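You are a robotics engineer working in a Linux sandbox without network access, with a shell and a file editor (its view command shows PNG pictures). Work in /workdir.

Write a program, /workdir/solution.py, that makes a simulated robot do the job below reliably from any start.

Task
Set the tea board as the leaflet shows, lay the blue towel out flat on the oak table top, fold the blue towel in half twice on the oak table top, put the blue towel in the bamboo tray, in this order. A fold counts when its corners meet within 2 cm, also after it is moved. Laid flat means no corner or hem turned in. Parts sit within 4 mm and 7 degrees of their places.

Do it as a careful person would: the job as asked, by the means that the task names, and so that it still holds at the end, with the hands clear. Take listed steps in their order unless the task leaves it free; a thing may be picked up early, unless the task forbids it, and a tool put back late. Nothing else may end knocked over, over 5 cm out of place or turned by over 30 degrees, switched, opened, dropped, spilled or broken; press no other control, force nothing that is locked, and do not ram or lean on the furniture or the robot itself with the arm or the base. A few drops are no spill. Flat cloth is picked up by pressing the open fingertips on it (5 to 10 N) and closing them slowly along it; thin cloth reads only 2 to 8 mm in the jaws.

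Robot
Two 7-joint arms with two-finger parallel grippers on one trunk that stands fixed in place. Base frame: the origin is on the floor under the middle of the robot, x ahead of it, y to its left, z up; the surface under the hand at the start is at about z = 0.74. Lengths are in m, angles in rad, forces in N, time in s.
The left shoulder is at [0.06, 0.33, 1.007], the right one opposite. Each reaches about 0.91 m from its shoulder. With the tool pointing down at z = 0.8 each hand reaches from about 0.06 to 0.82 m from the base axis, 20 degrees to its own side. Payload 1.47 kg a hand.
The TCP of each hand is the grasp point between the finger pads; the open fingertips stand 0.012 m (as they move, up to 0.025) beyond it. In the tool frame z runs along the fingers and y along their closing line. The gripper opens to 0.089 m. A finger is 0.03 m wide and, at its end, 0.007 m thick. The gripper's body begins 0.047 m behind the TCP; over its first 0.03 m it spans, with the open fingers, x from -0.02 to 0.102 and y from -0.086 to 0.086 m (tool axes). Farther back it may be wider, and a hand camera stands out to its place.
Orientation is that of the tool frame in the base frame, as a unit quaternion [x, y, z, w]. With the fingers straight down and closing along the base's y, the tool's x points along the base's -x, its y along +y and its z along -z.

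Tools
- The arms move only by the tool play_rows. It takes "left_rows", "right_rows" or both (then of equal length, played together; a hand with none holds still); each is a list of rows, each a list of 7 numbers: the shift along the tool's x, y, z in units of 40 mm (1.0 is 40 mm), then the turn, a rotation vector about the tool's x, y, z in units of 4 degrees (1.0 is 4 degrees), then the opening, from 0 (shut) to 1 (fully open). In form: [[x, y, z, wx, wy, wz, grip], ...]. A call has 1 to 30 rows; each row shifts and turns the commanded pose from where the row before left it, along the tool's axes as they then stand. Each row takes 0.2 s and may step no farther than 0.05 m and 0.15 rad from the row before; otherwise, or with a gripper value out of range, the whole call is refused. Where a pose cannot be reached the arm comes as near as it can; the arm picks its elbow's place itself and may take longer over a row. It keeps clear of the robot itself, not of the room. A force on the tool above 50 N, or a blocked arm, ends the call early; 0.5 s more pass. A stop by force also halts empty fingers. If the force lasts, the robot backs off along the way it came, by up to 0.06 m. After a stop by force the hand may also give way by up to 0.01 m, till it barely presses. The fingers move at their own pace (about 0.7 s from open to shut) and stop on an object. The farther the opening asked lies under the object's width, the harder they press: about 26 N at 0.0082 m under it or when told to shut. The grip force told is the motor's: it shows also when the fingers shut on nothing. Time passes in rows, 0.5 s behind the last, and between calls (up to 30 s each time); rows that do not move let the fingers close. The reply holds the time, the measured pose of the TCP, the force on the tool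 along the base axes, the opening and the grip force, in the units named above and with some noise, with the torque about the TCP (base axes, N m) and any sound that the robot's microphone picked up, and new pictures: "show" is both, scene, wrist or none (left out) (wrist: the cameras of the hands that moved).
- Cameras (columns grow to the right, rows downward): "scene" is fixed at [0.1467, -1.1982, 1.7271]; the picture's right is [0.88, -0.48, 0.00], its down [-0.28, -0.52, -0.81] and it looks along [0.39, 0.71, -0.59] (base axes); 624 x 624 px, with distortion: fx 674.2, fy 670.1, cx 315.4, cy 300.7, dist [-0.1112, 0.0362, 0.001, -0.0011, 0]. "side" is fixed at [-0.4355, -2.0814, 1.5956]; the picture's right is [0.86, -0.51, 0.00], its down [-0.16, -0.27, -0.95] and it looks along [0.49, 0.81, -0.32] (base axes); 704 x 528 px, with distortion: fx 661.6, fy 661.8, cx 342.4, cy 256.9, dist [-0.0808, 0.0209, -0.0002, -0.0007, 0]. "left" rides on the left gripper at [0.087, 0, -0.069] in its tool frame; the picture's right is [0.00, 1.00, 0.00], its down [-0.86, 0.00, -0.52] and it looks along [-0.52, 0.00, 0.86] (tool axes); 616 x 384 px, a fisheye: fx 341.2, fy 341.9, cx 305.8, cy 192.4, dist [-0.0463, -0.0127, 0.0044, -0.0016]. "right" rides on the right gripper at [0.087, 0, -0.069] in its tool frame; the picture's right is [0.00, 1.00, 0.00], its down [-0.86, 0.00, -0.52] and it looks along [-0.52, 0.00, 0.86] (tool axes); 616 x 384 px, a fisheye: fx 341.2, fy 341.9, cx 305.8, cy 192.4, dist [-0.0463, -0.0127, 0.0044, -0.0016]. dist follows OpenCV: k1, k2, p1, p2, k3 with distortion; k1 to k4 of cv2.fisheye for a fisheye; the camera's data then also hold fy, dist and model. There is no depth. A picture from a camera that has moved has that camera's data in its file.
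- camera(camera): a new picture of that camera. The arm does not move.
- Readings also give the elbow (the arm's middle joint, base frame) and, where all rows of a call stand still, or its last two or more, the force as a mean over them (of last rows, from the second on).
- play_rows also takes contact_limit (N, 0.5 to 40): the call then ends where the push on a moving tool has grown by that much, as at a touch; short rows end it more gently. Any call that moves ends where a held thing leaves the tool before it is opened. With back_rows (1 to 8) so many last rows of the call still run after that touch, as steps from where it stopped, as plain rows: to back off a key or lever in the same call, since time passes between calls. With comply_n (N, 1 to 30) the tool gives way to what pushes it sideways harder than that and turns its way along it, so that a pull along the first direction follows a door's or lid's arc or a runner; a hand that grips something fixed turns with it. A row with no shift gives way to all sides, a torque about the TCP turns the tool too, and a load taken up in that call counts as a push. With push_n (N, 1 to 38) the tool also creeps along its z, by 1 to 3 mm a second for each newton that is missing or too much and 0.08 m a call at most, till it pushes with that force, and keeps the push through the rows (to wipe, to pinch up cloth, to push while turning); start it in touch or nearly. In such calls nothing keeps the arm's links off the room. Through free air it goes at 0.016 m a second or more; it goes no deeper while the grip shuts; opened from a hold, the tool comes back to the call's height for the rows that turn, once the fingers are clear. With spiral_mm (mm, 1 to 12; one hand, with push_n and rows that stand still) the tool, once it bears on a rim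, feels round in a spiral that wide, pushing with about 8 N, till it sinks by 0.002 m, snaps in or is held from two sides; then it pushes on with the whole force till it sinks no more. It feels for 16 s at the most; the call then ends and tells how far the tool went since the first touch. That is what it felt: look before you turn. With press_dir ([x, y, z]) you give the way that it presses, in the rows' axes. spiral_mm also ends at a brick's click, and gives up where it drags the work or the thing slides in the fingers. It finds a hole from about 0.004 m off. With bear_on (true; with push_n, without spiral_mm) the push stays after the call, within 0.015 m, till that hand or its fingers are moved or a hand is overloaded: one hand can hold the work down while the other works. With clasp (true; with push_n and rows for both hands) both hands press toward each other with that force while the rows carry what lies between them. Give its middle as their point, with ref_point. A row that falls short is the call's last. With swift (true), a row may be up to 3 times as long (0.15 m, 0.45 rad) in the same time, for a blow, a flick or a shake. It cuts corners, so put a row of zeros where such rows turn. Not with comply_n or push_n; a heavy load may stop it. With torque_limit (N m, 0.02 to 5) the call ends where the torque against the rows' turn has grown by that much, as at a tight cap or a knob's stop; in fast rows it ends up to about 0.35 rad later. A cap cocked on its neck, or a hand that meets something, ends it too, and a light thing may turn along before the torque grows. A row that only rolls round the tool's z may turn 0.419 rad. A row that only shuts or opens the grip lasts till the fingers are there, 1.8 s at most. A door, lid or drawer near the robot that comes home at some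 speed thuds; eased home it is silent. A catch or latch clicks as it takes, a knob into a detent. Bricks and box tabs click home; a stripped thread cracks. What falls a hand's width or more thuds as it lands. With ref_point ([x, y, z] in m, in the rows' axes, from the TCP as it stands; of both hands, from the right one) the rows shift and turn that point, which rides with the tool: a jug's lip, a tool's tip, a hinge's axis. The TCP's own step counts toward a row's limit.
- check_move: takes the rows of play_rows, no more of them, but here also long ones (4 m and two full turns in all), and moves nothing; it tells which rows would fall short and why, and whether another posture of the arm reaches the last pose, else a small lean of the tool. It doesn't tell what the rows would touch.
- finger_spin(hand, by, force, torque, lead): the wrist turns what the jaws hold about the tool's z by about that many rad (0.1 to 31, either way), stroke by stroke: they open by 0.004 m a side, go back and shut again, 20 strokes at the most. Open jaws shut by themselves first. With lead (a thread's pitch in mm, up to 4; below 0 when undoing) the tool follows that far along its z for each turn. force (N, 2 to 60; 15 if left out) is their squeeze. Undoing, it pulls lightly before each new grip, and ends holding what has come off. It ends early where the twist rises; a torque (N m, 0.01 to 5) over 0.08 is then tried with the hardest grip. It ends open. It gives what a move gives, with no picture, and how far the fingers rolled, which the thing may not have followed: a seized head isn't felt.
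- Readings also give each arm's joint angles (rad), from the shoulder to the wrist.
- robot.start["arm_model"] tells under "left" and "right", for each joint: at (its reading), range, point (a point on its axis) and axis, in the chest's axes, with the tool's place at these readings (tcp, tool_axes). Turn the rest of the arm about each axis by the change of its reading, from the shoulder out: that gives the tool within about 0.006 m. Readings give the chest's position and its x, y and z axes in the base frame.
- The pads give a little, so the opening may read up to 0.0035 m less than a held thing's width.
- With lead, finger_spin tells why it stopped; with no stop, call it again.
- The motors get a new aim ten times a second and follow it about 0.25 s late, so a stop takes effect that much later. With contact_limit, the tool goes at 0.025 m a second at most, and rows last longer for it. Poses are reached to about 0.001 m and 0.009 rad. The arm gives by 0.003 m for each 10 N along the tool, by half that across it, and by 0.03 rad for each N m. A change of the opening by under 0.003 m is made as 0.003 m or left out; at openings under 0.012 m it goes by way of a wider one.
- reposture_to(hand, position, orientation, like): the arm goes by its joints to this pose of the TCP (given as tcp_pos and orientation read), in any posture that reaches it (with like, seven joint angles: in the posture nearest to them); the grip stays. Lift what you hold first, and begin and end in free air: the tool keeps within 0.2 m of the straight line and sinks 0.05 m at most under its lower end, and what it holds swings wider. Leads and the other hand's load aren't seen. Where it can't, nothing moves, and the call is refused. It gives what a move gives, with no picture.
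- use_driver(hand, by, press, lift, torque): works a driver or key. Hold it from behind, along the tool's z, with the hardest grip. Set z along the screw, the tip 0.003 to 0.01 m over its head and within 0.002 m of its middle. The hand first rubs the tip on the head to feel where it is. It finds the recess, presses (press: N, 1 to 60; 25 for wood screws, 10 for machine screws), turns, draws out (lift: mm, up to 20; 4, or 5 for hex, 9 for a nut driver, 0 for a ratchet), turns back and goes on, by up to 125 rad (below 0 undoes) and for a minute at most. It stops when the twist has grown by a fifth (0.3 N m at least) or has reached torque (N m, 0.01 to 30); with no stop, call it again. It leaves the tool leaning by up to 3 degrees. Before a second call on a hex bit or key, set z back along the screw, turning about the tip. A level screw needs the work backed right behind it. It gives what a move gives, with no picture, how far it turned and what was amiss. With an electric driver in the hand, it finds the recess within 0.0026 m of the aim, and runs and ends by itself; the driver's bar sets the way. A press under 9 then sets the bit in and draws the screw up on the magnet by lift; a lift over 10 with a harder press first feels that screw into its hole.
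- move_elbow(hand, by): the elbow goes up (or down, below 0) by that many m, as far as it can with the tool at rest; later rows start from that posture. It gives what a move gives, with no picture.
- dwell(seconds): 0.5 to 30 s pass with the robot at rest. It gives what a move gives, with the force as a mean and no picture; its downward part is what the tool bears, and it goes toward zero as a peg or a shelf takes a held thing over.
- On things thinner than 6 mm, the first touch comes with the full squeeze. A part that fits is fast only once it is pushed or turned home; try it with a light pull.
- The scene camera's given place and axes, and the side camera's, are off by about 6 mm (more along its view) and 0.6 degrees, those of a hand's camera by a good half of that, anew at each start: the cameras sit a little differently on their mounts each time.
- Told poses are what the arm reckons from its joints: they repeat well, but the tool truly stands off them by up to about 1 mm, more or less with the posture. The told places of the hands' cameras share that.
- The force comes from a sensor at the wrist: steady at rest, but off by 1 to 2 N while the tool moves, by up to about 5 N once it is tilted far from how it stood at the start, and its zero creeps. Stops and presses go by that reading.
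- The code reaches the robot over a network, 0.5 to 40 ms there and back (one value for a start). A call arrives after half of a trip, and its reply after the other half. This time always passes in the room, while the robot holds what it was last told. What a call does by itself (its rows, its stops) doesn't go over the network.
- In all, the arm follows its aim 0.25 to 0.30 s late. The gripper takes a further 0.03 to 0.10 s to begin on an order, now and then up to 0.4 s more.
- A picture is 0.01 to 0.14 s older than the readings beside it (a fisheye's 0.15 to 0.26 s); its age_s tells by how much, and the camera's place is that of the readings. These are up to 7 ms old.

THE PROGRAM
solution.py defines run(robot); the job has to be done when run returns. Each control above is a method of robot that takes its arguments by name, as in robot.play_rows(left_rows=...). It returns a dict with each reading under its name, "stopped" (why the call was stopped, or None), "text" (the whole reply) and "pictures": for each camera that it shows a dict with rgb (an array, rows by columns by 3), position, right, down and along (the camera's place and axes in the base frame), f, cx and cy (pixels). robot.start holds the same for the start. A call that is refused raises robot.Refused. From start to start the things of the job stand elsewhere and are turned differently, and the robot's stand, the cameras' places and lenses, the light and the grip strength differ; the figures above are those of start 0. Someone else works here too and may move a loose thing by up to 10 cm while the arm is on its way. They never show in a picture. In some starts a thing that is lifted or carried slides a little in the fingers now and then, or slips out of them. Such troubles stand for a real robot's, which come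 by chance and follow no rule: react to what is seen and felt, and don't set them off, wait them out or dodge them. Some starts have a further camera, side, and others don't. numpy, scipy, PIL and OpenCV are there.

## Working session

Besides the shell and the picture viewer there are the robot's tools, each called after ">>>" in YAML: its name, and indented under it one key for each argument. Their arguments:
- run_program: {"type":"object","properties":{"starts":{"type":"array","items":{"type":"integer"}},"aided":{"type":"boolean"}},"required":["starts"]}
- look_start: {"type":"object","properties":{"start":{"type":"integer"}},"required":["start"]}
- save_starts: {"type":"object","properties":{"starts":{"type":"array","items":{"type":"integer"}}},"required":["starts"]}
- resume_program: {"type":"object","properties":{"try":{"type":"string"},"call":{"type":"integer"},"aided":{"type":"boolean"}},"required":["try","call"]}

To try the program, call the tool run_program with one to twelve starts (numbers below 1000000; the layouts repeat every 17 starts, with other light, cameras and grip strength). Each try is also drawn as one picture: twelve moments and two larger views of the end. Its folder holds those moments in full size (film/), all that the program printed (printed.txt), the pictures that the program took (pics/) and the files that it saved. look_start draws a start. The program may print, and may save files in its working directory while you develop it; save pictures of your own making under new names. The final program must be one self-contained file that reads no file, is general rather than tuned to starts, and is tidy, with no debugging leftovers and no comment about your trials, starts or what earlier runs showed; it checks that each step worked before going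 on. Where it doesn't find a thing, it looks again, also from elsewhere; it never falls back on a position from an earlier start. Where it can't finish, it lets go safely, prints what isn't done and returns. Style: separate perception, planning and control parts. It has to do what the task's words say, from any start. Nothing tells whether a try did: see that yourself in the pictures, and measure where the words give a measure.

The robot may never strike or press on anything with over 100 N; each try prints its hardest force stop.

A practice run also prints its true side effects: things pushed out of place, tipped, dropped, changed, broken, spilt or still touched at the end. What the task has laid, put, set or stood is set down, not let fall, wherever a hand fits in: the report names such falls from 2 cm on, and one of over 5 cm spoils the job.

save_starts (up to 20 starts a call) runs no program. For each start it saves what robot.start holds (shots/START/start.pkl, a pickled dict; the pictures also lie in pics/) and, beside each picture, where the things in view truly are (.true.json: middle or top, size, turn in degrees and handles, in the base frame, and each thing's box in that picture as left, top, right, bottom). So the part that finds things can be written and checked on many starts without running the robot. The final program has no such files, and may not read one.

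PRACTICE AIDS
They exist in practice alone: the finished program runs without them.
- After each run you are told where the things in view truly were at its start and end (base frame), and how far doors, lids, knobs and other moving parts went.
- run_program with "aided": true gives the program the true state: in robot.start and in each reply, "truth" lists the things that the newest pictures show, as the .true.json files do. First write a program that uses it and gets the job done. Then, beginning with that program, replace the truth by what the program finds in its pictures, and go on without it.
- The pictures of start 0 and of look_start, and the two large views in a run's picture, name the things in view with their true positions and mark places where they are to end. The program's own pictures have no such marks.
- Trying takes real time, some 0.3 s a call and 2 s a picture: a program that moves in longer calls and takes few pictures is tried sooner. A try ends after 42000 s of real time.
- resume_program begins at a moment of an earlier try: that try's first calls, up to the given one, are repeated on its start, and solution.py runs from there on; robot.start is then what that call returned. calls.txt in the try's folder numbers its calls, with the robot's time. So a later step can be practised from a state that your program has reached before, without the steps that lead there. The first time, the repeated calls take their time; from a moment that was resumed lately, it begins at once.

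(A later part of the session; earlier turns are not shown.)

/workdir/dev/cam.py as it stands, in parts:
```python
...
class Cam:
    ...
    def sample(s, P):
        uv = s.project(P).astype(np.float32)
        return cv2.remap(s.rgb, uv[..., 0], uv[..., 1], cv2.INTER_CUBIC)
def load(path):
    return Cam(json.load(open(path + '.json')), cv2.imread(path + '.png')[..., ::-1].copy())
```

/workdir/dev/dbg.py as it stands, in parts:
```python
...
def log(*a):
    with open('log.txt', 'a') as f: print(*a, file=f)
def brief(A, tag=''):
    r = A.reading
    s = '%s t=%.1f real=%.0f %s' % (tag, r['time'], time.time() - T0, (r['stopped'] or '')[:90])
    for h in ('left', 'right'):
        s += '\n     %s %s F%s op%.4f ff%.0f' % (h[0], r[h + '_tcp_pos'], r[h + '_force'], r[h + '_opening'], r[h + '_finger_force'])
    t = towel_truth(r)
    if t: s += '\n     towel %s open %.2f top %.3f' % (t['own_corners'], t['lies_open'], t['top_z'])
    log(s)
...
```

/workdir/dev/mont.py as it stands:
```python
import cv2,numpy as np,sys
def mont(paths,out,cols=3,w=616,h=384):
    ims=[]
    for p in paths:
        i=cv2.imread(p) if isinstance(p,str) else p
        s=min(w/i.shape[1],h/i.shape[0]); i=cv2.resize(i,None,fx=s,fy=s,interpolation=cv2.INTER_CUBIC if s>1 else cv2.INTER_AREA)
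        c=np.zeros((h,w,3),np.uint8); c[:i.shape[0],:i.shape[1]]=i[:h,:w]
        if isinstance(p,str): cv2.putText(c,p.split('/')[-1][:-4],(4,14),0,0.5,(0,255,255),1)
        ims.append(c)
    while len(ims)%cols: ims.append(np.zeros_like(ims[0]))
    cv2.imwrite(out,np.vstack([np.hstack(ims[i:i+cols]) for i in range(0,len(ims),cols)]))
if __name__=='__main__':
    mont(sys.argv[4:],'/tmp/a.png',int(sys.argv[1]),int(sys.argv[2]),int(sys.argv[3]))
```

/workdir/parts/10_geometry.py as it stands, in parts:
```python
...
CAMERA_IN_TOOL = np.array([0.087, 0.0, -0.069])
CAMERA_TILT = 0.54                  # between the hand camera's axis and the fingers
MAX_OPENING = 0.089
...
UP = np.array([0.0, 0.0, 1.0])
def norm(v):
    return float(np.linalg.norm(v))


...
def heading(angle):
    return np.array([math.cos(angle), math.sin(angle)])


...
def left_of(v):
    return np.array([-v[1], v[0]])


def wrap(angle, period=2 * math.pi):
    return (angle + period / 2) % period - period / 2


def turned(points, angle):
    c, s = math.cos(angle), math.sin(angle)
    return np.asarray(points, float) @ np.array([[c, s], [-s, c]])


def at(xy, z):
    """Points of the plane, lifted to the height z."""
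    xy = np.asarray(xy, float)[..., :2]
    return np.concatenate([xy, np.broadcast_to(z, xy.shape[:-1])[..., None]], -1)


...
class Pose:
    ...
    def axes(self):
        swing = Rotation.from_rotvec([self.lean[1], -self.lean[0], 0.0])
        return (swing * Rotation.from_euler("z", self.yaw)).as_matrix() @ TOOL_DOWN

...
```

```bash
cd /workdir; cat runs/005_start4/log.txt | head -24; grep -h laid runs/005_start*/log.txt | awk 'NR%3==0' | tr '\n' ' '; cat > dev/kites.py <<'EOF'
import sys,pickle,glob; sys.path.insert(0,'dev')
from cam import *
def ortho(f,centre=None,w=0.15,h=0.23,res=0.001,z=0.745,mark=True):
    d=pickle.load(open(f,'rb')); c=Cam(d['pic'])
    t=[t for t in d['truth'] if 'towel' in t['name']][0]
    m=np.array(t['centre'][:2]) if centre is None else centre
    X,Y=np.meshgrid(np.arange(-w,w,res),np.arange(h,-h,-res))
    im=c.sample(np.stack([X+m[0],Y+m[1],X*0+z],-1))[...,::-1].copy()
    if mark:
      for i,p in enumerate(t['own_corners']):
        p=np.array(p); p=c.c+(p-c.c)*(z-c.c[2])/(p[2]-c.c[2])
        q=(int((p[0]-m[0]+w)/res),int((h-p[1]+m[1])/res)); cv2.circle(im,q,4,(0,0,255),1); cv2.putText(im,str(i),(q[0]+5,q[1]),0,0.4,(0,255,255),1)
    return im
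if __name__=='__main__':
    rows=[]
    S=[1,2,3,4,5,6,7,8,10,11,14,16]
    for j in range(0,12,3):
        rows.append(np.hstack([ortho(f'runs/005_start{s}/kite{k}.pkl',w=0.16,h=0.22,res=0.0015)[:293,:213] for s in S[j:j+3] for k in range(3)]))
    cv2.imwrite('/tmp/a.png',np.vstack(rows))
EOF
python3 dev/kites.py
```

```text
d [-0.05088463 -0.99870454] inset 0.028 yaw 3.090686043299562
above t=5.8 real=27 
     l [0.4191, 0.1978, 0.79] F[-0.3, -0.2, 0.1] op0.0300 ff0
     r [0.426, -0.1797, 1.0163] F[-0.2, -0.1, -0.1] op0.0889 ff0
     towel [[0.48, 0.161, 0.741], [0.463, 0.041, 0.741], [0.437, 0.128, 0.787], [0.421, 0.226, 0.741]] open 0.26 top 0.798
touch t=7.6 real=52 stopped in row 7 (left hand): the force on the tool changed by as much as was asked; the c
     l [0.42, 0.198, 0.7671] F[0.1, 0.1, 0.9] op0.0300 ff0
     r [0.4259, -0.1797, 1.0163] F[-0.1, 0.0, -0.1] op0.0889 ff0
     towel [[0.494, 0.161, 0.741], [0.463, 0.041, 0.741], [0.436, 0.128, 0.787], [0.424, 0.23, 0.741]] open 0.28 top 0.799
pinch t=11.0 real=107 
     l [0.4216, 0.1975, 0.7663] F[-0.8, 2.1, 7.9] op0.0020 ff28
     r [0.4259, -0.1797, 1.0163] F[-0.1, -0.1, 0.1] op0.0889 ff0
     towel [[0.495, 0.161, 0.741], [0.463, 0.041, 0.741], [0.431, 0.132, 0.79], [0.424, 0.215, 0.741]] open 0.27 top 0.800
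hang t=18.4 real=240 
     l [0.5752, 0.0789, 1.1463] F[-0.2, -0.2, -0.3] op0.0020 ff28
     r [0.426, -0.1798, 1.0163] F[-0.1, -0.1, -0.1] op0.0889 ff0
     towel [[0.505, 0.106, 0.892], [0.555, 0.027, 0.786], [0.565, 0.116, 0.921], [0.556, 0.06, 1.075]] open 0.14 top 1.132
laid t=26.3 real=366 
     l [0.5747, 0.4309, 0.786] F[0.2, -0.6, -0.2] op0.0020 ff27
     r [0.437, 0.0688, 1.0211] F[0.0, -0.4, -0.7] op0.0889 ff0
     towel [[0.53, 0.301, 0.741], [0.56, 0.102, 0.741], [0.588, 0.334, 0.741], [0.558, 0.381, 0.758]] open 0.52 top 0.773
hang t=32.4 real=449 
     l [0.5734, 0.0789, 1.1489] F[-0.5, 0.2, -0.1] op0.0020 ff28
     r [0.3864, -0.0909, 1.0209] F[-0.2, -0.4, -0.9] op0.0889 ff0
laid t=48.9 real=725  laid t=50.0 real=712  laid t=53.7 real=762  laid t=48.8 real=722  laid t=53.7 real=784  laid t=53.8 real=784  laid t=52.2 real=692  laid t=49.6 real=739  laid t=49.1 real=753  laid t=59.2 real=915  laid t=48.3 real=689  laid t=46.5 real=647  
```

View /tmp/a.png

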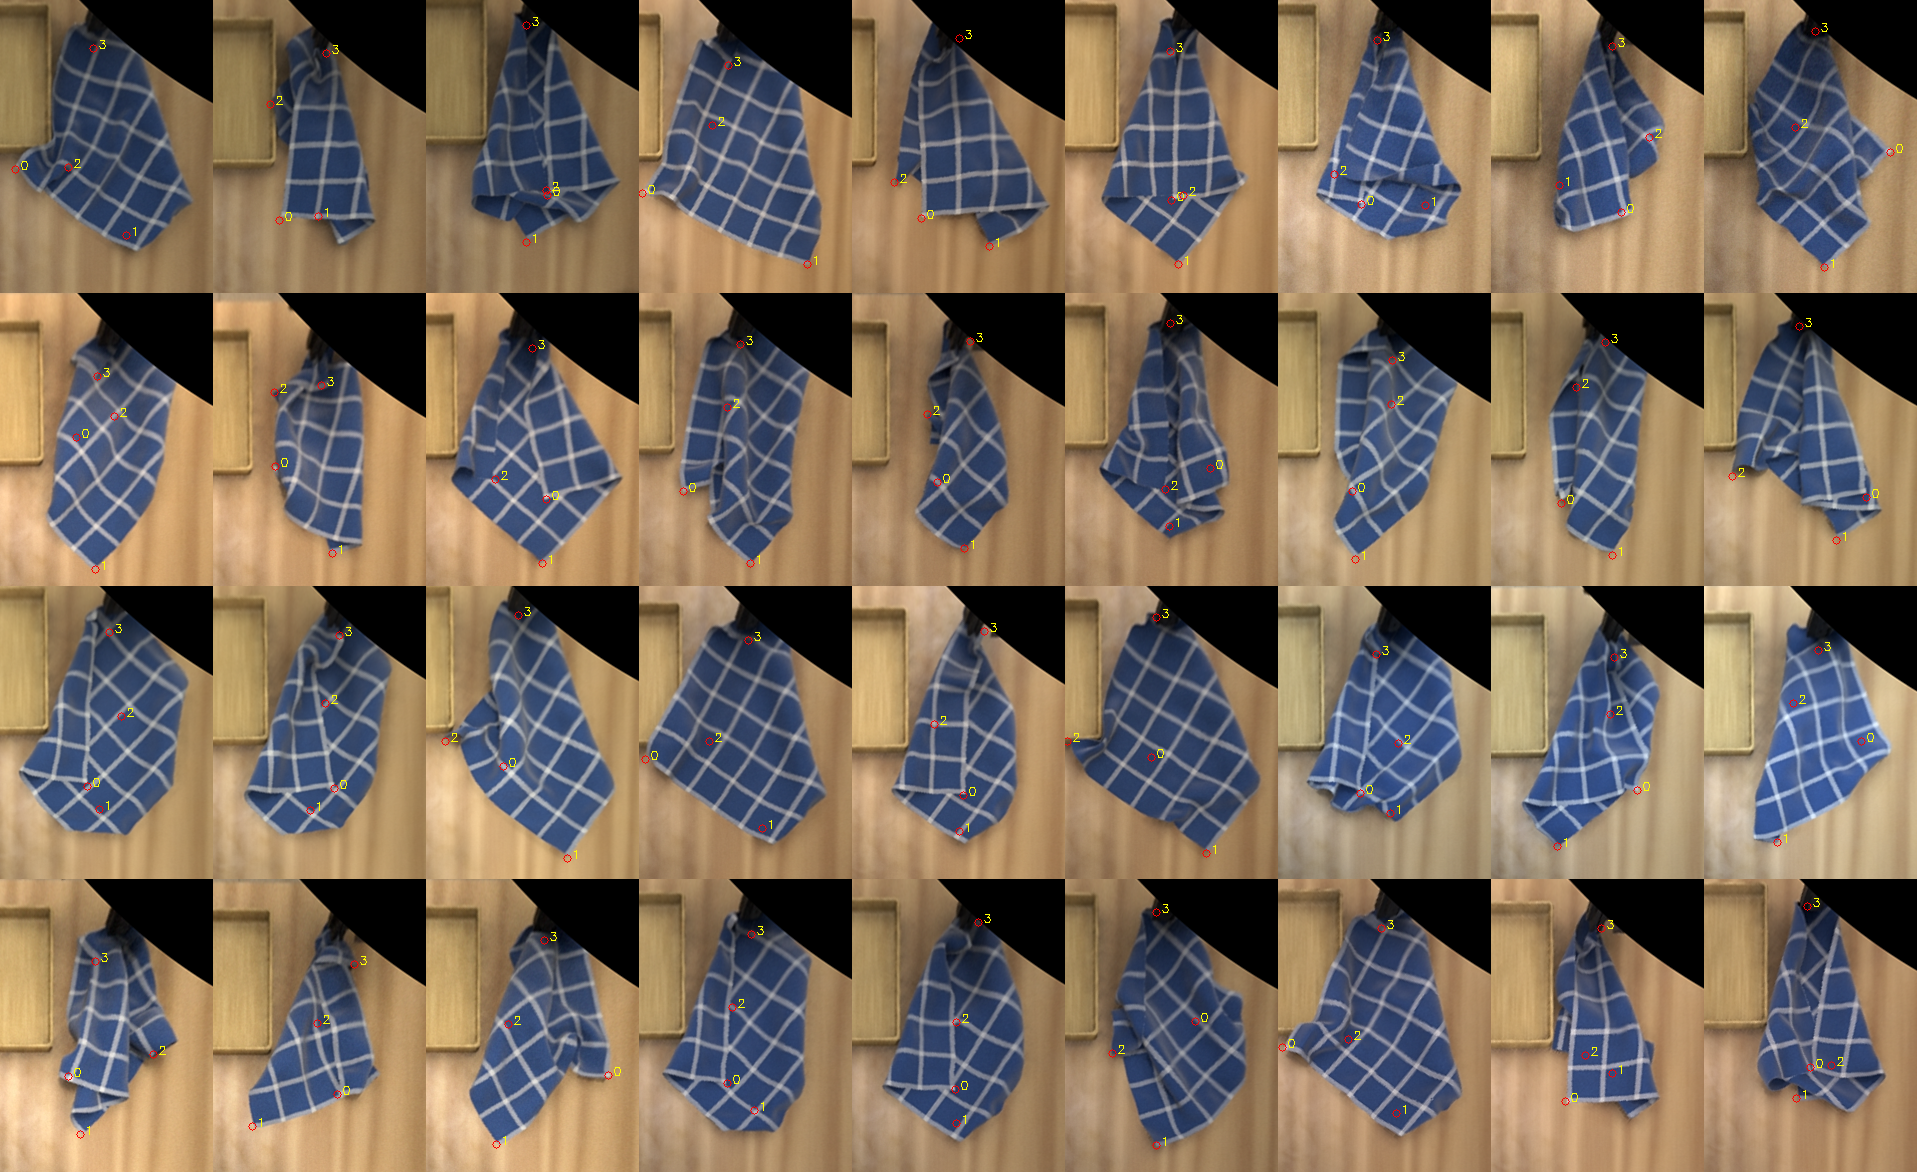

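```bash
cd /workdir
cat > parts/20_view.py <<'EOF'

# ---------------------------------------------------------------- perception: pictures

class View:
    """One picture of a hand camera, with its lens model and colours relative to the oak."""

    def __init__(self, picture, opening, mount=np.zeros(6)):
        u, _, vt = np.linalg.svd(np.array([picture[k] for k in ("right", "down", "along")], float))
        self.told_axes, self.told_place = u @ vt, np.array(picture["position"], float)
        self.focal = np.array([picture["f"], picture.get("fy", picture["f"])])
        self.middle = np.array([picture["cx"], picture["cy"]])
        self.lens = np.array(picture["dist"], float)
        self.remount(mount)
        self.rgb = np.asarray(picture["rgb"], np.float32)
        self.clear = self._clear_of_fingers(opening)
        logs = np.log(cv2.GaussianBlur(self.rgb, (0, 0), 0.6) + 6)
        tones = np.dstack([logs[..., 1], logs[..., 0] - logs[..., 1], logs[..., 1] - logs[..., 2]])
        self.tones = (tones - self._oak_tone(tones)).astype(np.float32)

    def remount(self, mount):
        """Corrects the told place by a shift and a turn along the camera's own axes."""
        self.place = self.told_place + mount[:3] @ self.told_axes
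        self.axes = Rotation.from_rotvec(mount[3:]).as_matrix() @ self.told_axes

    def project(self, points):
        return self._through_lens((np.asarray(points, float) - self.place) @ self.axes.T)

    def sample(self, points, image=None):
        """The tones (lightness, red over green, green over blue) at points, and which are in view."""
        pixels = self.project(points).astype(np.float32)
        shape = pixels.shape[:-1]
        grid = pixels.reshape(-1, shape[-1] if shape else 1, 2)
        image = self.tones if image is None else image
        values = cv2.remap(image, grid, None, cv2.INTER_LINEAR, borderMode=cv2.BORDER_REPLICATE)
        seen = cv2.remap(self.clear, grid, None, cv2.INTER_NEAREST)
        return values.reshape(shape + image.shape[2:]), seen.reshape(shape) > 0

    def slide_to(self, points, z):
        """Moves points along their lines of sight to the height z."""
        rays = np.asarray(points, float) - self.place
        return self.place + rays * ((z - self.place[2]) / rays[..., 2])[..., None]

    def _through_lens(self, q):
        r = np.maximum(np.hypot(q[..., 0], q[..., 1]), 1e-9)
        angle = np.minimum(np.arctan2(r, q[..., 2]), 1.4)
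        bent = angle * np.polyval([*self.lens[3::-1], 1.0], angle * angle)
        return q[..., :2] * (bent / r)[..., None] * self.focal + self.middle

    def _clear_of_fingers(self, opening):
        height, width = self.rgb.shape[:2]
        clear = np.zeros((height, width), np.uint8)
        clear[2:-2, 2:-2] = 1
        rows, columns = np.mgrid[:height, :width]
        clear[np.hypot(columns - self.middle[0], rows - self.middle[1]) > 335] = 0
        s, c = math.sin(CAMERA_TILT), math.cos(CAMERA_TILT)
        camera_axes = np.array([[0, 1, 0], [-c, 0, -s], [-s, 0, c]])
        tip = finger_reach(opening)
        for side in (-1, 1):
            for thick, low, high in ((0.009, tip + 0.002, tip - 0.03), (0.013, tip - 0.012, tip - 0.04),
                                     (0.03, tip - 0.032, tip - 0.07)):
                corners = np.array(list(itertools.product(
                    (-0.017, 0.018), side * (opening / 2 + np.array([-0.002, thick])), (low, high))))
                pixels = self._through_lens((corners - CAMERA_IN_TOOL) @ camera_axes.T)
                cv2.fillConvexPoly(clear, cv2.convexHull(np.round(pixels).astype(np.int32)), 0)
        return clear

    def _oak_tone(self, tones):
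        """The commonest strongly yellow-brown tone of the picture."""
        usable = tones[self.clear > 0][::7]
        warm = usable[(usable[:, 1] + usable[:, 2] > 0.3) & (usable[:, 2] > 0.5 * usable[:, 1])
                      & (usable[:, 1] > 0)]
        warm = warm if len(warm) > 100 else usable
        warm = warm[warm[:, 0] >= np.percentile(warm[:, 0], 30)]
        return np.median(warm[warm[:, 2] >= np.percentile(warm[:, 2], 30)], axis=0)

EOF
cat >> parts/10_geometry.py <<'EOF'

def finger_reach(opening):
    """How far the fingertips stand beyond the TCP; they swing out as they close."""
    return float(np.interp(opening, [0.0, 0.03, 0.05, 0.07, MAX_OPENING], [0.025, 0.0248, 0.0228, 0.0185, 0.012]))

EOF
cat > dev/lib.py <<'EOF'
import glob, json, pickle, sys
for f in sorted(glob.glob('/workdir/parts/*.py')): exec(compile(open(f).read(), f, 'exec'))
def pic_of(path):
    d = json.load(open(path + '.json')); d['rgb'] = cv2.imread(path + '.png')[..., ::-1].copy(); return d
def truth_of(s):
    out = {}
    for f in glob.glob(f'/workdir/shots/{s}/pics/*.true.json'):
        for t in json.load(open(f))['things']:
            l = out.setdefault(t['name'], [])
            if not any(o.get('centre') == t.get('centre') for o in l): l.append(t)
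    return out
sys.path.insert(0, '/workdir/dev')
from mont import mont
EOF
cat > /tmp/t.py <<'EOF'
exec(open('/workdir/dev/lib.py').read())
ims=[]
for p,o in [('runs/004_start1/pics/003_right',.089),('runs/003_start4/pics/002_left',.031),('runs/003_start4/pics/006_left',.002)]:
    v=View(pic_of(p),o); im=v.rgb[...,::-1].astype(np.uint8).copy(); im[v.clear==0,1]+=60; ims.append(im)
for s in (2,9,16):
    v=View(pic_of(f'shots/{s}/pics/000_right'),.089); ims.append(np.clip(128+v.tones*[80,200,200],0,255).astype(np.uint8))
mont(ims,'/tmp/a.png',3)
np.set_printoptions(precision=2,suppress=True)
ring=np.stack([np.cos(np.arange(24)/24*6.283),np.sin(np.arange(24)/24*6.283)],-1)
res={}
for s in range(17):
    T=truth_of(s); v=View(pic_of(f'shots/{s}/pics/000_right'),.089)
    def add(n,P):
        t,ok=v.sample(P)
        if ok.mean()>0.7: res.setdefault(n,[]).append(np.median(t[ok],0))
    for c in T['tea cup']: add('cup in',at(np.array(c['centre'][:2])+ring*0.012,0.781))
    c=np.array(T['clay teapot'][0]['centre'][:2]); add('collar',at(c+ring*.028,.804)); add('mouth',at(c+ring*.018,.804))
    c=np.array(T['teapot lid'][0]['centre'][:2]); add('lid',at(c+ring*.019,.755))
    c=np.array(T['tea infuser'][0]['centre'][:2]); add('flange',at(c+ring*.026,.778)); add('inf in',at(c+ring*.015,.778))
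    b=T['tea board'][0]; c=np.array(b['centre'][:2]); u=heading(np.radians(b['yaw'])); add('board',at(c-u*.0685+ring*.02,.751)); add('ring',at(c-u*.0685+ring*.0345,.757))
    c=np.array(T['blue towel'][0]['centre'][:2]); add('towel',at(c+ring*.03,.77))
    v=View(pic_of(f'shots/{s}/pics/000_left'),.089)
    c=np.array(T['bamboo tray'][0]['centre'][:2]); add('tray',at(c+ring*.05,.745)); add('towel',at(np.array(T['blue towel'][0]['centre'][:2])+ring*.03,.77))
for n,l in res.items(): l=np.array(l); print(n,len(l),l.min(0),np.median(l,0),l.max(0))
EOF
python3 /tmp/t.py
```

```text
cup in 41 [-1.04 -0.53 -0.17] [-0.46 -0.48 -0.14] [-0.26 -0.43 -0.11]
collar 15 [-0.99  0.16 -0.17] [-0.73  0.22 -0.14] [-0.62  0.32 -0.08]
mouth 15 [-2.08  0.19 -0.2 ] [-1.75  0.34 -0.12] [-1.12  0.57  0.01]
lid 13 [-0.86  0.17 -0.19] [-0.68  0.22 -0.16] [-0.24  0.27 -0.12]
flange 5 [-0.44 -0.19 -0.29] [-0.24 -0.17 -0.28] [ 0.01 -0.16 -0.24]
inf in 6 [-0.76 -0.22 -0.34] [-0.28 -0.21 -0.33] [ 0.09 -0.19 -0.31]
board 17 [-1.01  0.04 -0.15] [-0.81  0.07 -0.09] [-0.64  0.12 -0.04]
ring 17 [-0.94 -0.04 -0.01] [-0.3  -0.02  0.03] [0.08 0.08 0.06]
towel 33 [-0.85 -0.5  -0.77] [-0.59 -0.33 -0.6 ] [-0.28 -0.24 -0.47]
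tray 14 [ 0.08 -0.05 -0.01] [ 0.17 -0.04  0.01] [ 0.35 -0.03  0.04]
```

View /tmp/a.png

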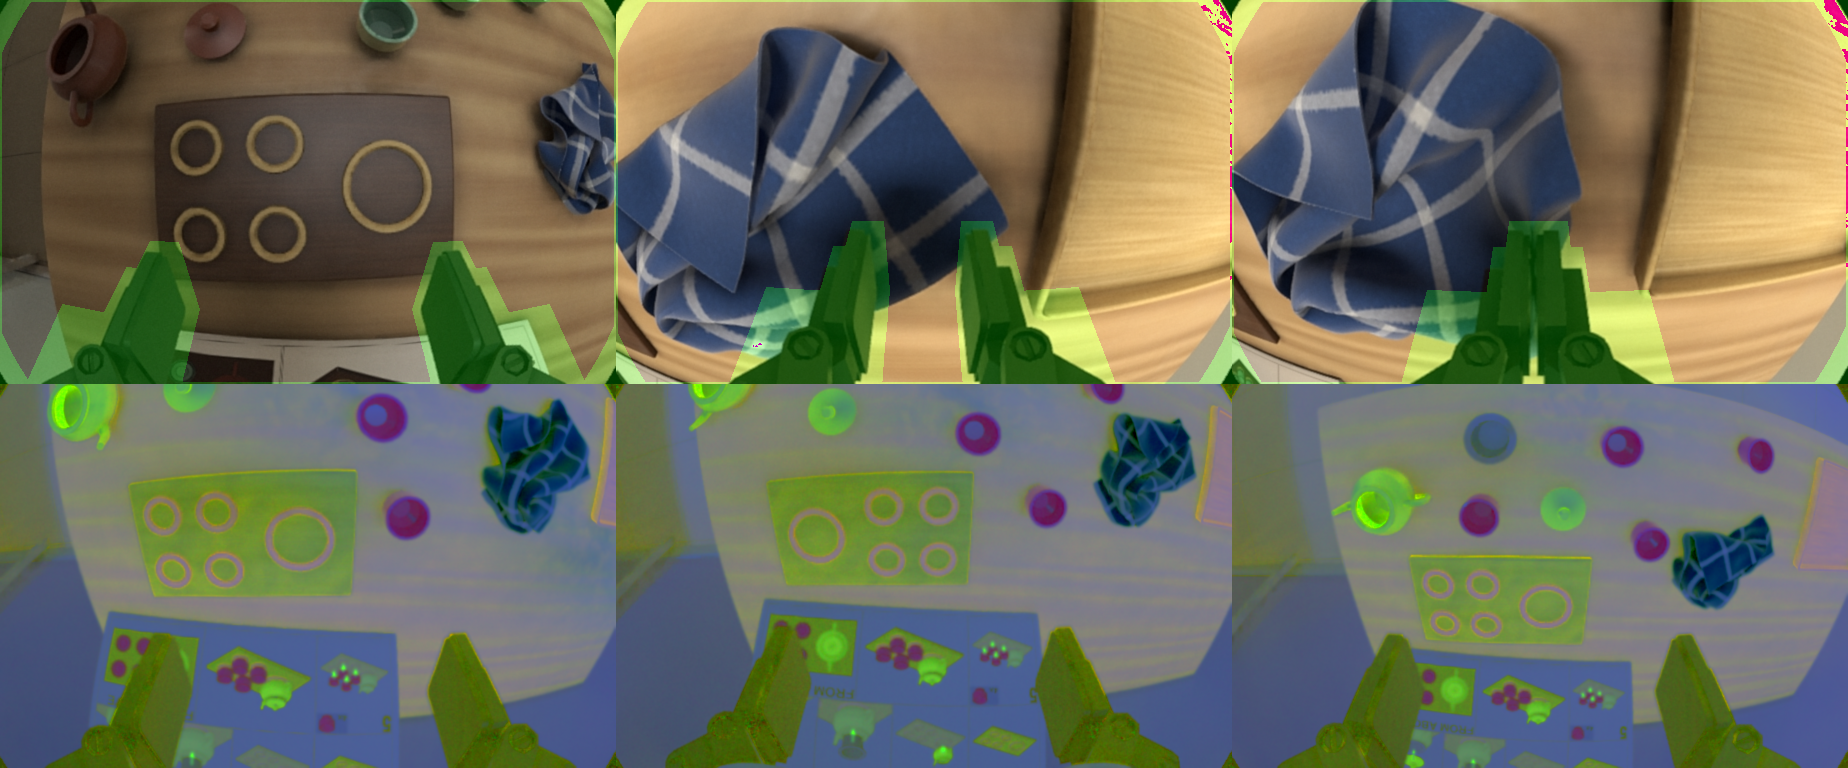

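```bash
cd /workdir; cat > parts/22_tea_sight.py <<'EOF'

# ---------------------------------------------------------------- perception: the tea set

def soft(x, width):
    return np.clip(0.5 + x / (2 * width), 0.0, 1.0)


def is_green(t):
    return soft(-0.2 - t[..., 1] + 0.5 * t[..., 2], 0.06)


def is_clay(t):
    return soft(t[..., 1] - 0.135, 0.04)


def is_grey(t):
    return soft(-0.1 - t[..., 1], 0.03) * soft(-0.17 - t[..., 2], 0.04) * (1 - is_green(t)) * (1 - is_blue(t))


def is_blue(t):
    return soft(-0.47 - t[..., 2], 0.05)


def is_dark_wood(t):
    return soft(-0.35 - t[..., 0], 0.15) * soft(t[..., 1] - 0.015, 0.025) * soft(-0.02 - t[..., 2], 0.03)


def is_oak(t):
    return soft(0.085 - abs(t[..., 1] - 0.01), 0.02) * soft(t[..., 2] + 0.11, 0.03) * soft(t[..., 0] + 0.9, 0.1)


@dataclass(frozen=True, eq=False)
class Kind:
    """A round part. Rims are (radius, height, change of tone outward); bands are
    (inner radius, outer radius, colour test, weight) at the first rim's height."""
    name: str
    radius: float
    height: float
    rims: tuple
    bands: tuple
    grip_width: float
    grip_height: float      # of the fingertips, over the part's foot


LIGHTER, DARKER = (1.0, 0.0, 0.0), (-1.0, 0.0, 0.0)
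POT = Kind("teapot", 0.043, 0.064, ((0.0247, 0.064, LIGHTER), (0.032, 0.064, DARKER)),
           ((0.0, 0.036, is_clay, 1.0), (0.0, 0.02, lambda t: soft(-1.05 - t[..., 0], 0.3), 0.3)), 0.086, 0.012)
INFUSER = Kind("infuser", 0.030, 0.038, ((0.0297, 0.038, (0.0, 1.5, 1.5)), (0.022, 0.038, LIGHTER)),
               ((0.02, 0.028, is_grey, 1.0), (0.033, 0.037, is_grey, -0.8)), 0.059, 0.029)
LID = Kind("lid", 0.029, 0.032, ((0.029, 0.010, (0.3, -2.5, 1.0)),),
           ((0.0, 0.026, is_clay, 1.0), (0.034, 0.039, is_clay, -0.8)), 0.014, 0.019)
CUP = Kind("cup", 0.024, 0.041, ((0.0213, 0.041, LIGHTER),),
           ((0.0, 0.021, is_green, 1.0), (0.03, 0.034, is_green, -0.5)), 0.048, 0.017)

BOARD_SIZE = np.array([0.26, 0.156])
BOARD_TOP, RING_TOP = 0.011, 0.017
POT_SEAT = np.array([-0.068, 0.0])
CUP_SEATS = np.array([[0.0235, -0.0365], [0.0235, 0.0365], [0.091, -0.0365], [0.091, 0.0365]])
RINGS = [(POT_SEAT, 0.0315, 0.038)] + [(seat, 0.0168, 0.0233) for seat in CUP_SEATS]


@dataclass
class Thing:
    kind: Kind
    foot: np.ndarray        # the middle of its underside
    quality: float = 0.0
    spout: float = 0.0      # the teapot's only: the way that it points


@dataclass
class Board:
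    middle: np.ndarray      # on the table
    yaw: float              # from the teapot's seat toward the cups' seats
    quality: float = 0.0

    def point(self, local, height=BOARD_TOP):
        return at(self.middle[:2] + turned(local, self.yaw), self.middle[2] + height)


def spokes(count):
    angles = np.arange(count) * 2 * math.pi / count
    return np.stack([np.cos(angles), np.sin(angles)], -1)


def plane_grid(low, high, step):
    xs, ys = np.arange(low[0], high[0], step), np.arange(low[1], high[1], step)
    return np.stack(np.meshgrid(xs, ys, indexing="ij"), -1)


def part_outline(kind, foot, count=48):
    """Points on a part's rims, their outward normals and the changes of tone across them."""
    out = spokes(count)
    return (np.vstack([foot + at(out * radius, z) for radius, z, _ in kind.rims]),
            np.vstack([at(out, 0.0)] * len(kind.rims)),
            np.vstack([np.tile(change, (count, 1)) for _, _, change in kind.rims]))


def board_outline(board, eye, rings=RINGS):
    """Like part_outline; a wall that faces the eye ends at its foot, any other at its top."""
    pieces = []
    for seat, inner, outer in rings:
        out = spokes(32)
        pieces.append((seat + out * inner, -out, BOARD_TOP, RING_TOP, DARKER))
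        pieces.append((seat + out * outer, out, BOARD_TOP, RING_TOP, DARKER))
    for out in spokes(4):
        along = np.linspace(-0.45, 0.45, 20)[:, None] * left_of(out)
        pieces.append(((out / 2 + along) * BOARD_SIZE, np.tile(out, (20, 1)), 0.0, BOARD_TOP, LIGHTER))
    points, normals, changes = [], [], []
    for local, out, low, high, change in pieces:
        rim, normal = board.point(local, high), at(turned(out, board.yaw), 0.0)
        rim[np.sum((eye - rim) * normal, 1) > 0, 2] -= high - low
        points.append(rim)
        normals.append(normal)
        changes.append(np.tile(change, (len(rim), 1)))
    return np.vstack(points), np.vstack(normals), np.vstack(changes)


def find_edges(view, outline, reach):
    """The sharpest fitting edge along each normal: which points have one, its pixel, the
    normal in the picture, and how many points are in view."""
    points, normals, changes = outline
    across = view.project(points + normals * 0.001) - view.project(points - normals * 0.001)
    step = 0.002 * 0.5 / max(np.median(np.linalg.norm(across, axis=1)), 0.2)
    count = int(reach / step) + 4
    offsets = np.arange(-count, count + 1) * step
    tones, seen = view.sample(points[:, None] + normals[:, None] * offsets[:, None])
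    level = np.einsum("nkc,nc->nk", tones, changes)
    slope = (level[:, 4:] - level[:, :-4]) * (seen[:, 4:] & seen[:, :-4])
    best = np.argmax(slope[:, 1:-1], 1) + 1
    a, b, c = (slope[np.arange(len(best)), best + k] for k in (-1, 0, 1))
    shift = offsets[best + 2] + step * np.clip((a - c) / np.minimum(2 * (a - 2 * b + c), -1e-6), -0.5, 0.5)
    in_view = seen[:, count - 3:count + 4].all(1)
    found = np.flatnonzero(in_view & (b > 0.06) & (b >= a) & (b >= c))
    pixels = view.project(points + normals * shift[:, None])
    tangents = np.cross(UP, normals) * 0.001
    along = view.project(points + tangents) - view.project(points - tangents)
    across = np.stack([along[:, 1], -along[:, 0]], -1) / np.linalg.norm(along, axis=1)[:, None]
    return found, pixels[found], across[found], int(in_view.sum())


def fit_outline(views, outline_of, guess, spread, reaches=(0.005, 0.002)):
    """Fits the values behind outline_of(values, view) to the edges in the views. spread is how
    far each may stray from the guess. Returns them, and the share of the outline that fits."""
    guess, spread = np.asarray(guess, float), np.asarray(spread, float)
    values, quality = guess, 0.0
    for reach in reaches:
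        edges = [find_edges(view, outline_of(values, view), reach) for view in views]

        def misses(trial):
            parts = []
            for view, (found, pixels, across, _) in zip(views, edges):
                points = outline_of(trial, view)[0][found]
                parts.append(np.sum((view.project(points) - pixels) * across, 1))
            return np.concatenate(parts)

        if sum(len(e[0]) for e in edges) < 12:
            return guess, 0.0
        steps = optimize.least_squares(lambda s: np.append(misses(guess + s * spread), 0.3 * s),
                                       (values - guess) / spread, loss="cauchy", f_scale=0.6,
                                       max_nfev=15, xtol=1e-3, ftol=1e-3).x
        values = guess + steps * spread
        whole = len(views) * len(outline_of(values, views[0])[0])
        quality = np.sum(abs(misses(values)) < 1.3) / max(sum(e[3] for e in edges), 0.45 * whole)
    return values, float(quality)


def fit_part(view, kind, foot, slack=0.0002, reaches=(0.005, 0.002)):
    """The part's exact place near foot; slack is how unsure its height is."""
    foot, quality = fit_outline([view], lambda f, _: part_outline(kind, f), foot, (0.01, 0.01, slack), reaches)
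    return Thing(kind, foot, quality)


def find_parts(view, kind, z, low, high, most=4):
    """Parts of a kind that stand at the height z within a rectangle, the clearest first."""
    step = 0.002
    grid = plane_grid(np.subtract(low, 0.04), np.add(high, 0.04), step)
    tones, seen = view.sample(at(grid, z + kind.rims[0][1]))
    radius = np.linalg.norm(plane_grid((-0.04, -0.04), (0.041, 0.041), step), axis=-1)
    score = np.zeros(seen.shape, np.float32)
    for inner, outer, test, weight in kind.bands:
        band = ((radius >= inner) & (radius <= outer)).astype(np.float32)
        hits = cv2.filter2D((test(tones) * seen).astype(np.float32), -1, band / band.sum())
        score += weight * hits
    peaks = np.argwhere((score == ndimage.maximum_filter(score, 15)) & (score > 0.45))
    things = []
    for i, j in sorted(peaks, key=lambda ij: -score[tuple(ij)])[:most + 6]:
        thing = fit_part(view, kind, at(grid[i, j], z), reaches=(0.009, 0.005, 0.002))
        inside = np.all(thing.foot[:2] >= low) and np.all(thing.foot[:2] <= high)
        if inside and thing.quality > 0.55 and all(norm(thing.foot - t.foot) > 0.03 for t in things):
            things.append(thing)
    return sorted(things, key=lambda t: -t.quality)[:most]


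SPOUT_LINE = np.array([[0.048, 0.030], [0.053, 0.034], [0.058, 0.039], [0.061, 0.044], [0.064, 0.050], [0.066, 0.054]])
HANDLE_LINE = np.array([[0.046, 0.046], [0.052, 0.047], [0.058, 0.046], [0.063, 0.041], [0.065, 0.034],
                        [0.063, 0.026], [0.058, 0.021], [0.052, 0.020]])


def find_spout(views, foot):
    """The way that the teapot's spout points, and by how much it beats the opposite way."""
    line = np.vstack([SPOUT_LINE, HANDLE_LINE * [-1, 1]])
    ways = spokes(360)
    points = foot + at(ways[:, None] * line[:, :1], np.broadcast_to(line[:, 1], (360, len(line))))
    aside = at(np.stack([-ways[:, 1], ways[:, 0]], -1), 0.0)[:, None] * 0.008
    scores = np.zeros(360)
    for view in views:
        tones, seen = view.sample(points)
        redness = np.clip(tones[..., 1] - 0.3 * tones[..., 2], 0.05, 0.3) / 0.25
        sight = points - view.place
        beside = np.cross(sight / np.linalg.norm(sight, axis=-1, keepdims=True), foot + 0.032 * UP - points)
        weight = seen * (np.linalg.norm(beside, axis=-1) > 0.043)
        scores += np.sum((redness - 0.7) * weight, 1) / len(line)
    scores = ndimage.gaussian_filter1d(scores, 2, mode="wrap")
    best = int(np.argmax(scores))
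    rival = max(scores[(best + k) % 360] for k in range(30, 331))
    return wrap(math.radians(best)), float(scores[best] - rival)


def fit_board(views, board, rings=RINGS, reaches=(0.004, 0.002)):
    def outline(values, view):
        return board_outline(Board(at(values[:2], board.middle[2]), values[2]), view.place, rings)

    values, quality = fit_outline(views, outline, (*board.middle[:2], board.yaw), (0.01, 0.01, 0.05), reaches)
    return Board(at(values[:2], board.middle[2]), values[2], quality)


def find_board(view, z, low, high, rings=RINGS):
    """The board within a rectangle, or None. Dark wood gives its outline, the rings its front."""
    step = 0.003
    grid = plane_grid(np.subtract(low, 0.16), np.add(high, 0.16), step)
    tones, seen = view.sample(at(grid, z + BOARD_TOP))
    wood = ((is_dark_wood(tones) * (1 - is_clay(tones)) - 0.8 * is_oak(tones) - is_grey(tones)) * seen).astype(np.float32)
    patch = plane_grid((-0.159, -0.159), (0.16, 0.16), step)
    candidates = []
    for yaw in np.radians(np.arange(0, 180, 4)):
        beyond = np.max(abs(turned(patch, -yaw)) - BOARD_SIZE / 2, -1)
        kernel = (beyond < 0) * (1.0 + 2.0 * (beyond > -0.012)) - 3.0 * ((beyond > 0) & (beyond < 0.012))
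        score = cv2.filter2D(wood, -1, kernel.astype(np.float32), borderType=cv2.BORDER_CONSTANT)
        i, j = np.unravel_index(np.argmax(score), score.shape)
        candidates.append((score[i, j], grid[i, j], yaw))
    _, middle, yaw = max(candidates, key=lambda c: c[0])
    boards = [fit_board([view], Board(at(middle, z), yaw + flip), rings, (0.008, 0.004, 0.002)) for flip in (0, math.pi)]
    best = max(boards, key=lambda b: b.quality)
    return best if best.quality > 0.55 else None


def calibrate(views, board):
    """The camera's true seat on its mount and the board's place, from views of it from all round."""
    def outline(values, view):
        view.remount(values[4:])
        return board_outline(Board(values[:3], values[3]), view.place)

    spread = (0.01, 0.01, 0.002, 0.05) + (0.003,) * 3 + (0.006,) * 3
    values, quality = fit_outline(views, outline, (*board.middle, board.yaw, *np.zeros(6)), spread, (0.005, 0.004, 0.002))
    return values[4:], Board(values[:3], values[3], quality)

EOF
cat > /tmp/t.py <<'EOF'
exec(open('/workdir/dev/lib.py').read())
import time
np.set_printoptions(precision=1,suppress=True)
for s in range(17):
    T=truth_of(s); v=View(pic_of(f'shots/{s}/pics/000_right'),.089); t0=time.time()
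    b=find_board(v,0.74,(0.2,-0.7),(0.8,0.3)); tb=T['tea board'][0]
    out=f'{s} board '+(f'{(b.middle-tb["centre"])[:2]*1000} {np.degrees(wrap(b.yaw-np.radians(tb["yaw"]))):.1f} q{b.quality:.2f}' if b else 'NONE')
    for k,n in ((POT,'clay teapot'),(INFUSER,'tea infuser'),(LID,'teapot lid'),(CUP,'tea cup')):
        out+=' | '+k.name
        for f in find_parts(v,k,0.74,(0.15,-0.7),(0.8,0.3),most=6):
            e=min(((f.foot-t['centre'])[:2]*1000 for t in T[n]),key=norm); out+=f' {norm(e):.0f}/{f.quality:.2f}'
            if k is POT and norm(e)<10: a,m=find_spout([v],f.foot); out+=f' sp{np.degrees(wrap(a-np.radians(T[n][0]["yaw"]+90))):.0f}/{m:.2f}'
    print(out,f'{time.time()-t0:.1f}s')
for s in (0,1,13):
    T=truth_of(s); fs=sorted(glob.glob(f'runs/004_start{s}/pics/0*_right.png'))[2::2]
    vs=[View(pic_of(f[:-4]),.089) for f in fs]; tb=T['tea board'][0]; t0=time.time()
    for sub in (vs[:2],vs):
        m,b=calibrate(sub,Board(at(tb['centre'],0.74),np.radians(tb['yaw'])))
        print(s,m[:3]*1000,np.degrees(m[3:])*10,(b.middle-at(tb['centre'],0.74))*1000,b.quality,time.time()-t0)
    for v in vs:
        v.remount(m); out=''
        for k,n in ((POT,'clay teapot'),(INFUSER,'tea infuser'),(LID,'teapot lid')):
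            f=fit_part(v,k,at(T[n][0]['centre'],0.74))
            if f.quality>0.4:
                g=fit_part(v,k,at(T[n][0]['centre'],0.74),slack=0.01)
                out+=f' {k.name} {(f.foot-at(T[n][0]["centre"],0.74))[:2]*1000} {f.quality:.2f} dz{(g.foot[2]-0.74)*1000:.1f}'
                if k is POT: a,mg=find_spout([v],f.foot); out+=f' sp{np.degrees(wrap(a-np.radians(T[n][0]["yaw"]+90))):.0f}/{mg:.2f}'
        print('   ',out)
EOF
python3 /tmp/t.py
```

```text
0 board [ 0.7 -2.4] -0.0 q0.73 | teapot 11/0.74 | infuser 3/0.85 | lid 3/1.00 | cup 3/1.00 7/1.00 1/1.00 3/0.96 1.0s
1 board [-3.5  1.1] -0.6 q0.77 | teapot 9/0.69 sp0/0.13 | infuser | lid 5/1.00 | cup 5/1.00 4/1.00 6/1.00 1.0s
2 board [-4.7  1.1] -0.2 q0.81 | teapot 11/0.69 | infuser | lid 6/1.00 169/0.95 440/0.56 | cup 4/1.00 5/1.00 312/0.56 1.0s
3 board [-0.8  3.3] 0.0 q0.83 | teapot | infuser | lid 386/0.56 | cup 352/0.58 0.7s
4 board [ 2.2 -0.5] 0.5 q0.76 | teapot 12/0.73 | infuser | lid 2/1.00 | cup 5/1.00 5/1.00 1.0s
5 board [ 5.9 -0.7] 0.1 q0.92 | teapot 11/0.75 | infuser | lid 414/0.56 | cup 10/1.00 6/1.00 3/0.81 0.9s
6 board [-6.2 -8.1] 0.4 q0.70 | teapot 10/0.91 | infuser 9/0.88 | lid 9/1.00 | cup 1/1.00 7/0.96 285/0.56 197/0.56 0.8s
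7 board [-4. -4.] 0.1 q0.85 | teapot 15/0.73 | infuser | lid 6/1.00 | cup 7/1.00 7/1.00 0.7s
8 board [-0.9  2.7] 0.4 q0.68 | teapot 6/0.79 sp2/0.13 | infuser | lid 11/1.00 | cup 9/1.00 347/0.60 4/0.56 0.8s
9 board [-2.8  0.3] -0.2 q0.60 | teapot | infuser | lid 2/1.00 411/0.56 | cup 9/1.00 4/1.00 3/0.97 0.8s
10 board [3.1 1.6] 0.1 q0.68 | teapot 15/0.77 | infuser 4/1.00 | lid 6/0.68 566/0.67 | cup 6/1.00 13/0.98 0.8s
11 board [2.3 0.5] -0.0 q0.75 | teapot 6/0.67 sp-2/0.01 | infuser | lid 3/1.00 219/0.79 342/0.58 | cup 7/1.00 4/1.00 0.8s
12 board [3.4 2. ] -0.3 q0.89 | teapot 15/0.76 | infuser | lid 2/1.00 335/0.59 | cup 5/1.00 8/1.00 1.0s
13 board [-5.9 -5.5] -0.0 q0.94 | teapot 20/0.70 | infuser 9/1.00 | lid 9/1.00 | cup 6/1.00 3/1.00 6/1.00 10/1.00 0.9s
14 board [-1.5 -2.9] 0.5 q0.88 | teapot 11/0.83 | infuser 4/0.90 | lid 3/1.00 359/0.65 155/0.60 | cup 5/1.00 4/0.80 0.9s
15 board [ 2.6 -2.9] -0.1 q0.76 | teapot 10/0.76 | infuser | lid | cup 7/1.00 2/1.00 2/1.00 0.8s
16 board [0.2 0.6] 0.3 q0.82 | teapot 12/0.74 | infuser 0/0.97 | lid 2/1.00 | cup 7/1.00 9/1.00 11/1.00 2/1.00 0.8s
0 [-0.9  0.6  1.4] [-0.5 -0.7 -2.3] [ 1.5 -1.9  0.5] 0.8136482939632546 0.2990710735321045
0 [-0.6 -0.3  2.2] [ 2.3 -0.7  1.5] [ 2.1 -1.7  1. ] 0.6508067852709971 1.3929460048675537
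     teapot [-1.3 -6.2] 0.76 dz-9.3 sp1/0.00 lid [ 1.4 -1.8] 1.00 dz-0.2
     teapot [ 1.3 -4.4] 0.62 dz-7.5 sp3/0.16 infuser [-8.1 -4.3] 0.93 dz-8.3 lid [ 3.4 -3.5] 1.00 dz3.8
     teapot [ 1.8 -2.7] 0.93 dz-2.6 sp-180/0.02 infuser [ 0.6 -2.5] 0.88 dz0.1 lid [ 1.2 -3.1] 1.00 dz-3.3
     teapot [ 1. -8.] 0.81 dz-1.8 sp-1/0.14 infuser [-1.2 -4.6] 0.92 dz-0.4
     teapot [ 1.8 -3.1] 0.66 dz-4.9 sp-179/0.03 infuser [ 0.9 -2.9] 0.72 dz1.9 lid [ 0.7 -2.2] 1.00 dz0.5
     teapot [ 7.6 -2.9] 0.77 dz-3.0 sp-1/0.20 infuser [ 0.1 -2.7] 0.87 dz-0.5 lid [-1.7 -4.7] 0.67 dz2.4
     teapot [ 2.4 -4.9] 0.51 dz-3.2 sp-2/0.34 infuser [ 2.2 -4.2] 0.85 dz-2.1 lid [-1.3 -3.8] 0.62 dz4.6
     infuser [ 0.9 -1.8] 0.90 dz2.0 lid [ 1.  -1.8] 1.00 dz1.6
1 [ 0.4 -0.1  1.1] [ 4.8 -1.8 -0. ] [-0.4  2.2  0.5] 0.8447837150127226 0.33181238174438477
1 [1.4 0.2 3. ] [ 4.7 -0.6  1.4] [0.  2.7 1. ] 0.6338823529411765 1.5851187705993652
     teapot [-3.6 -6.5] 0.74 dz-9.3 sp-2/0.29 lid [2.3 2.5] 0.96 dz3.4
     infuser [-2.3 -0.1] 0.95 dz-3.2
     teapot [0.1 0.9] 0.96 dz-3.2 sp0/0.01 infuser [-1.   2.2] 0.93 dz11.3 lid [-0.1  0.2] 1.00 dz-1.5
     teapot [-0.3 -3.9] 0.74 dz-2.3 sp0/0.05 infuser [0.4 2.3] 0.83 dz2.3
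     teapot [0.9 0. ] 0.75 dz-5.4 sp1/0.05 lid [-0.4  1. ] 1.00 dz1.5
     teapot [7.2 0.4] 0.67 dz-3.0 sp-30/0.02 infuser [0.4 2.2] 0.89 dz1.8 lid [-5.1 -3.9] 0.62 dz4.4
     infuser [1.2 0.5] 0.73 dz-0.0 lid [-0.6 -0.2] 0.62 dz2.9
     teapot [1.4 2. ] 0.52 dz-6.7 sp-2/0.14 infuser [1.  2.1] 0.80 dz2.8 lid [0.2 1.6] 1.00 dz1.2
13 [1.2 3.2 1.4] [-0.8 -2.6 -0.2] [-2.4 -0.8  0.5] 0.9105058365758755 0.3672018051147461
13 [2.5 1.4 3.8] [ 3.  -0.2 -3.1] [-2.1 -0.5  0.4] 0.7143501805054152 1.7322347164154053
     teapot [-4.6 -1.9] 0.72 dz-7.2 sp-1/0.07 lid [-1.7 -1.3] 1.00 dz1.0
     infuser [-3.4 -1.1] 0.92 dz0.2 lid [ 1.1 -2.3] 0.98 dz4.9
     teapot [-1.9 -2.1] 0.89 dz-4.2 sp180/0.02
     teapot [-2.  -5.2] 0.80 dz-1.8 sp-2/0.19
     teapot [-1.9 -2.6] 0.67 dz-5.1 sp-179/0.02 infuser [-1.6 -0.2] 0.95 dz7.9 lid [-4.1 -5.3] 0.98 dz5.0
     teapot [ 2.3 -1.1] 0.68 dz-3.5 sp-8/0.20 infuser [-1.8  0.5] 0.86 dz0.2 lid [-5.1 -4.4] 0.77 dz2.5
     teapot [  4.3 -10.9] 0.68 dz-5.5 sp-8/0.04 infuser [-2.3 -0.6] 0.84 dz-0.2 lid [-9.7 -2.7] 0.79 dz4.5
     teapot [-2.8 -6.9] 0.76 dz-4.0 sp-1/0.26 infuser [-1.7 -0.7] 1.00 dz1.1 lid [-1.4 -1.9] 1.00 dz1.2
```

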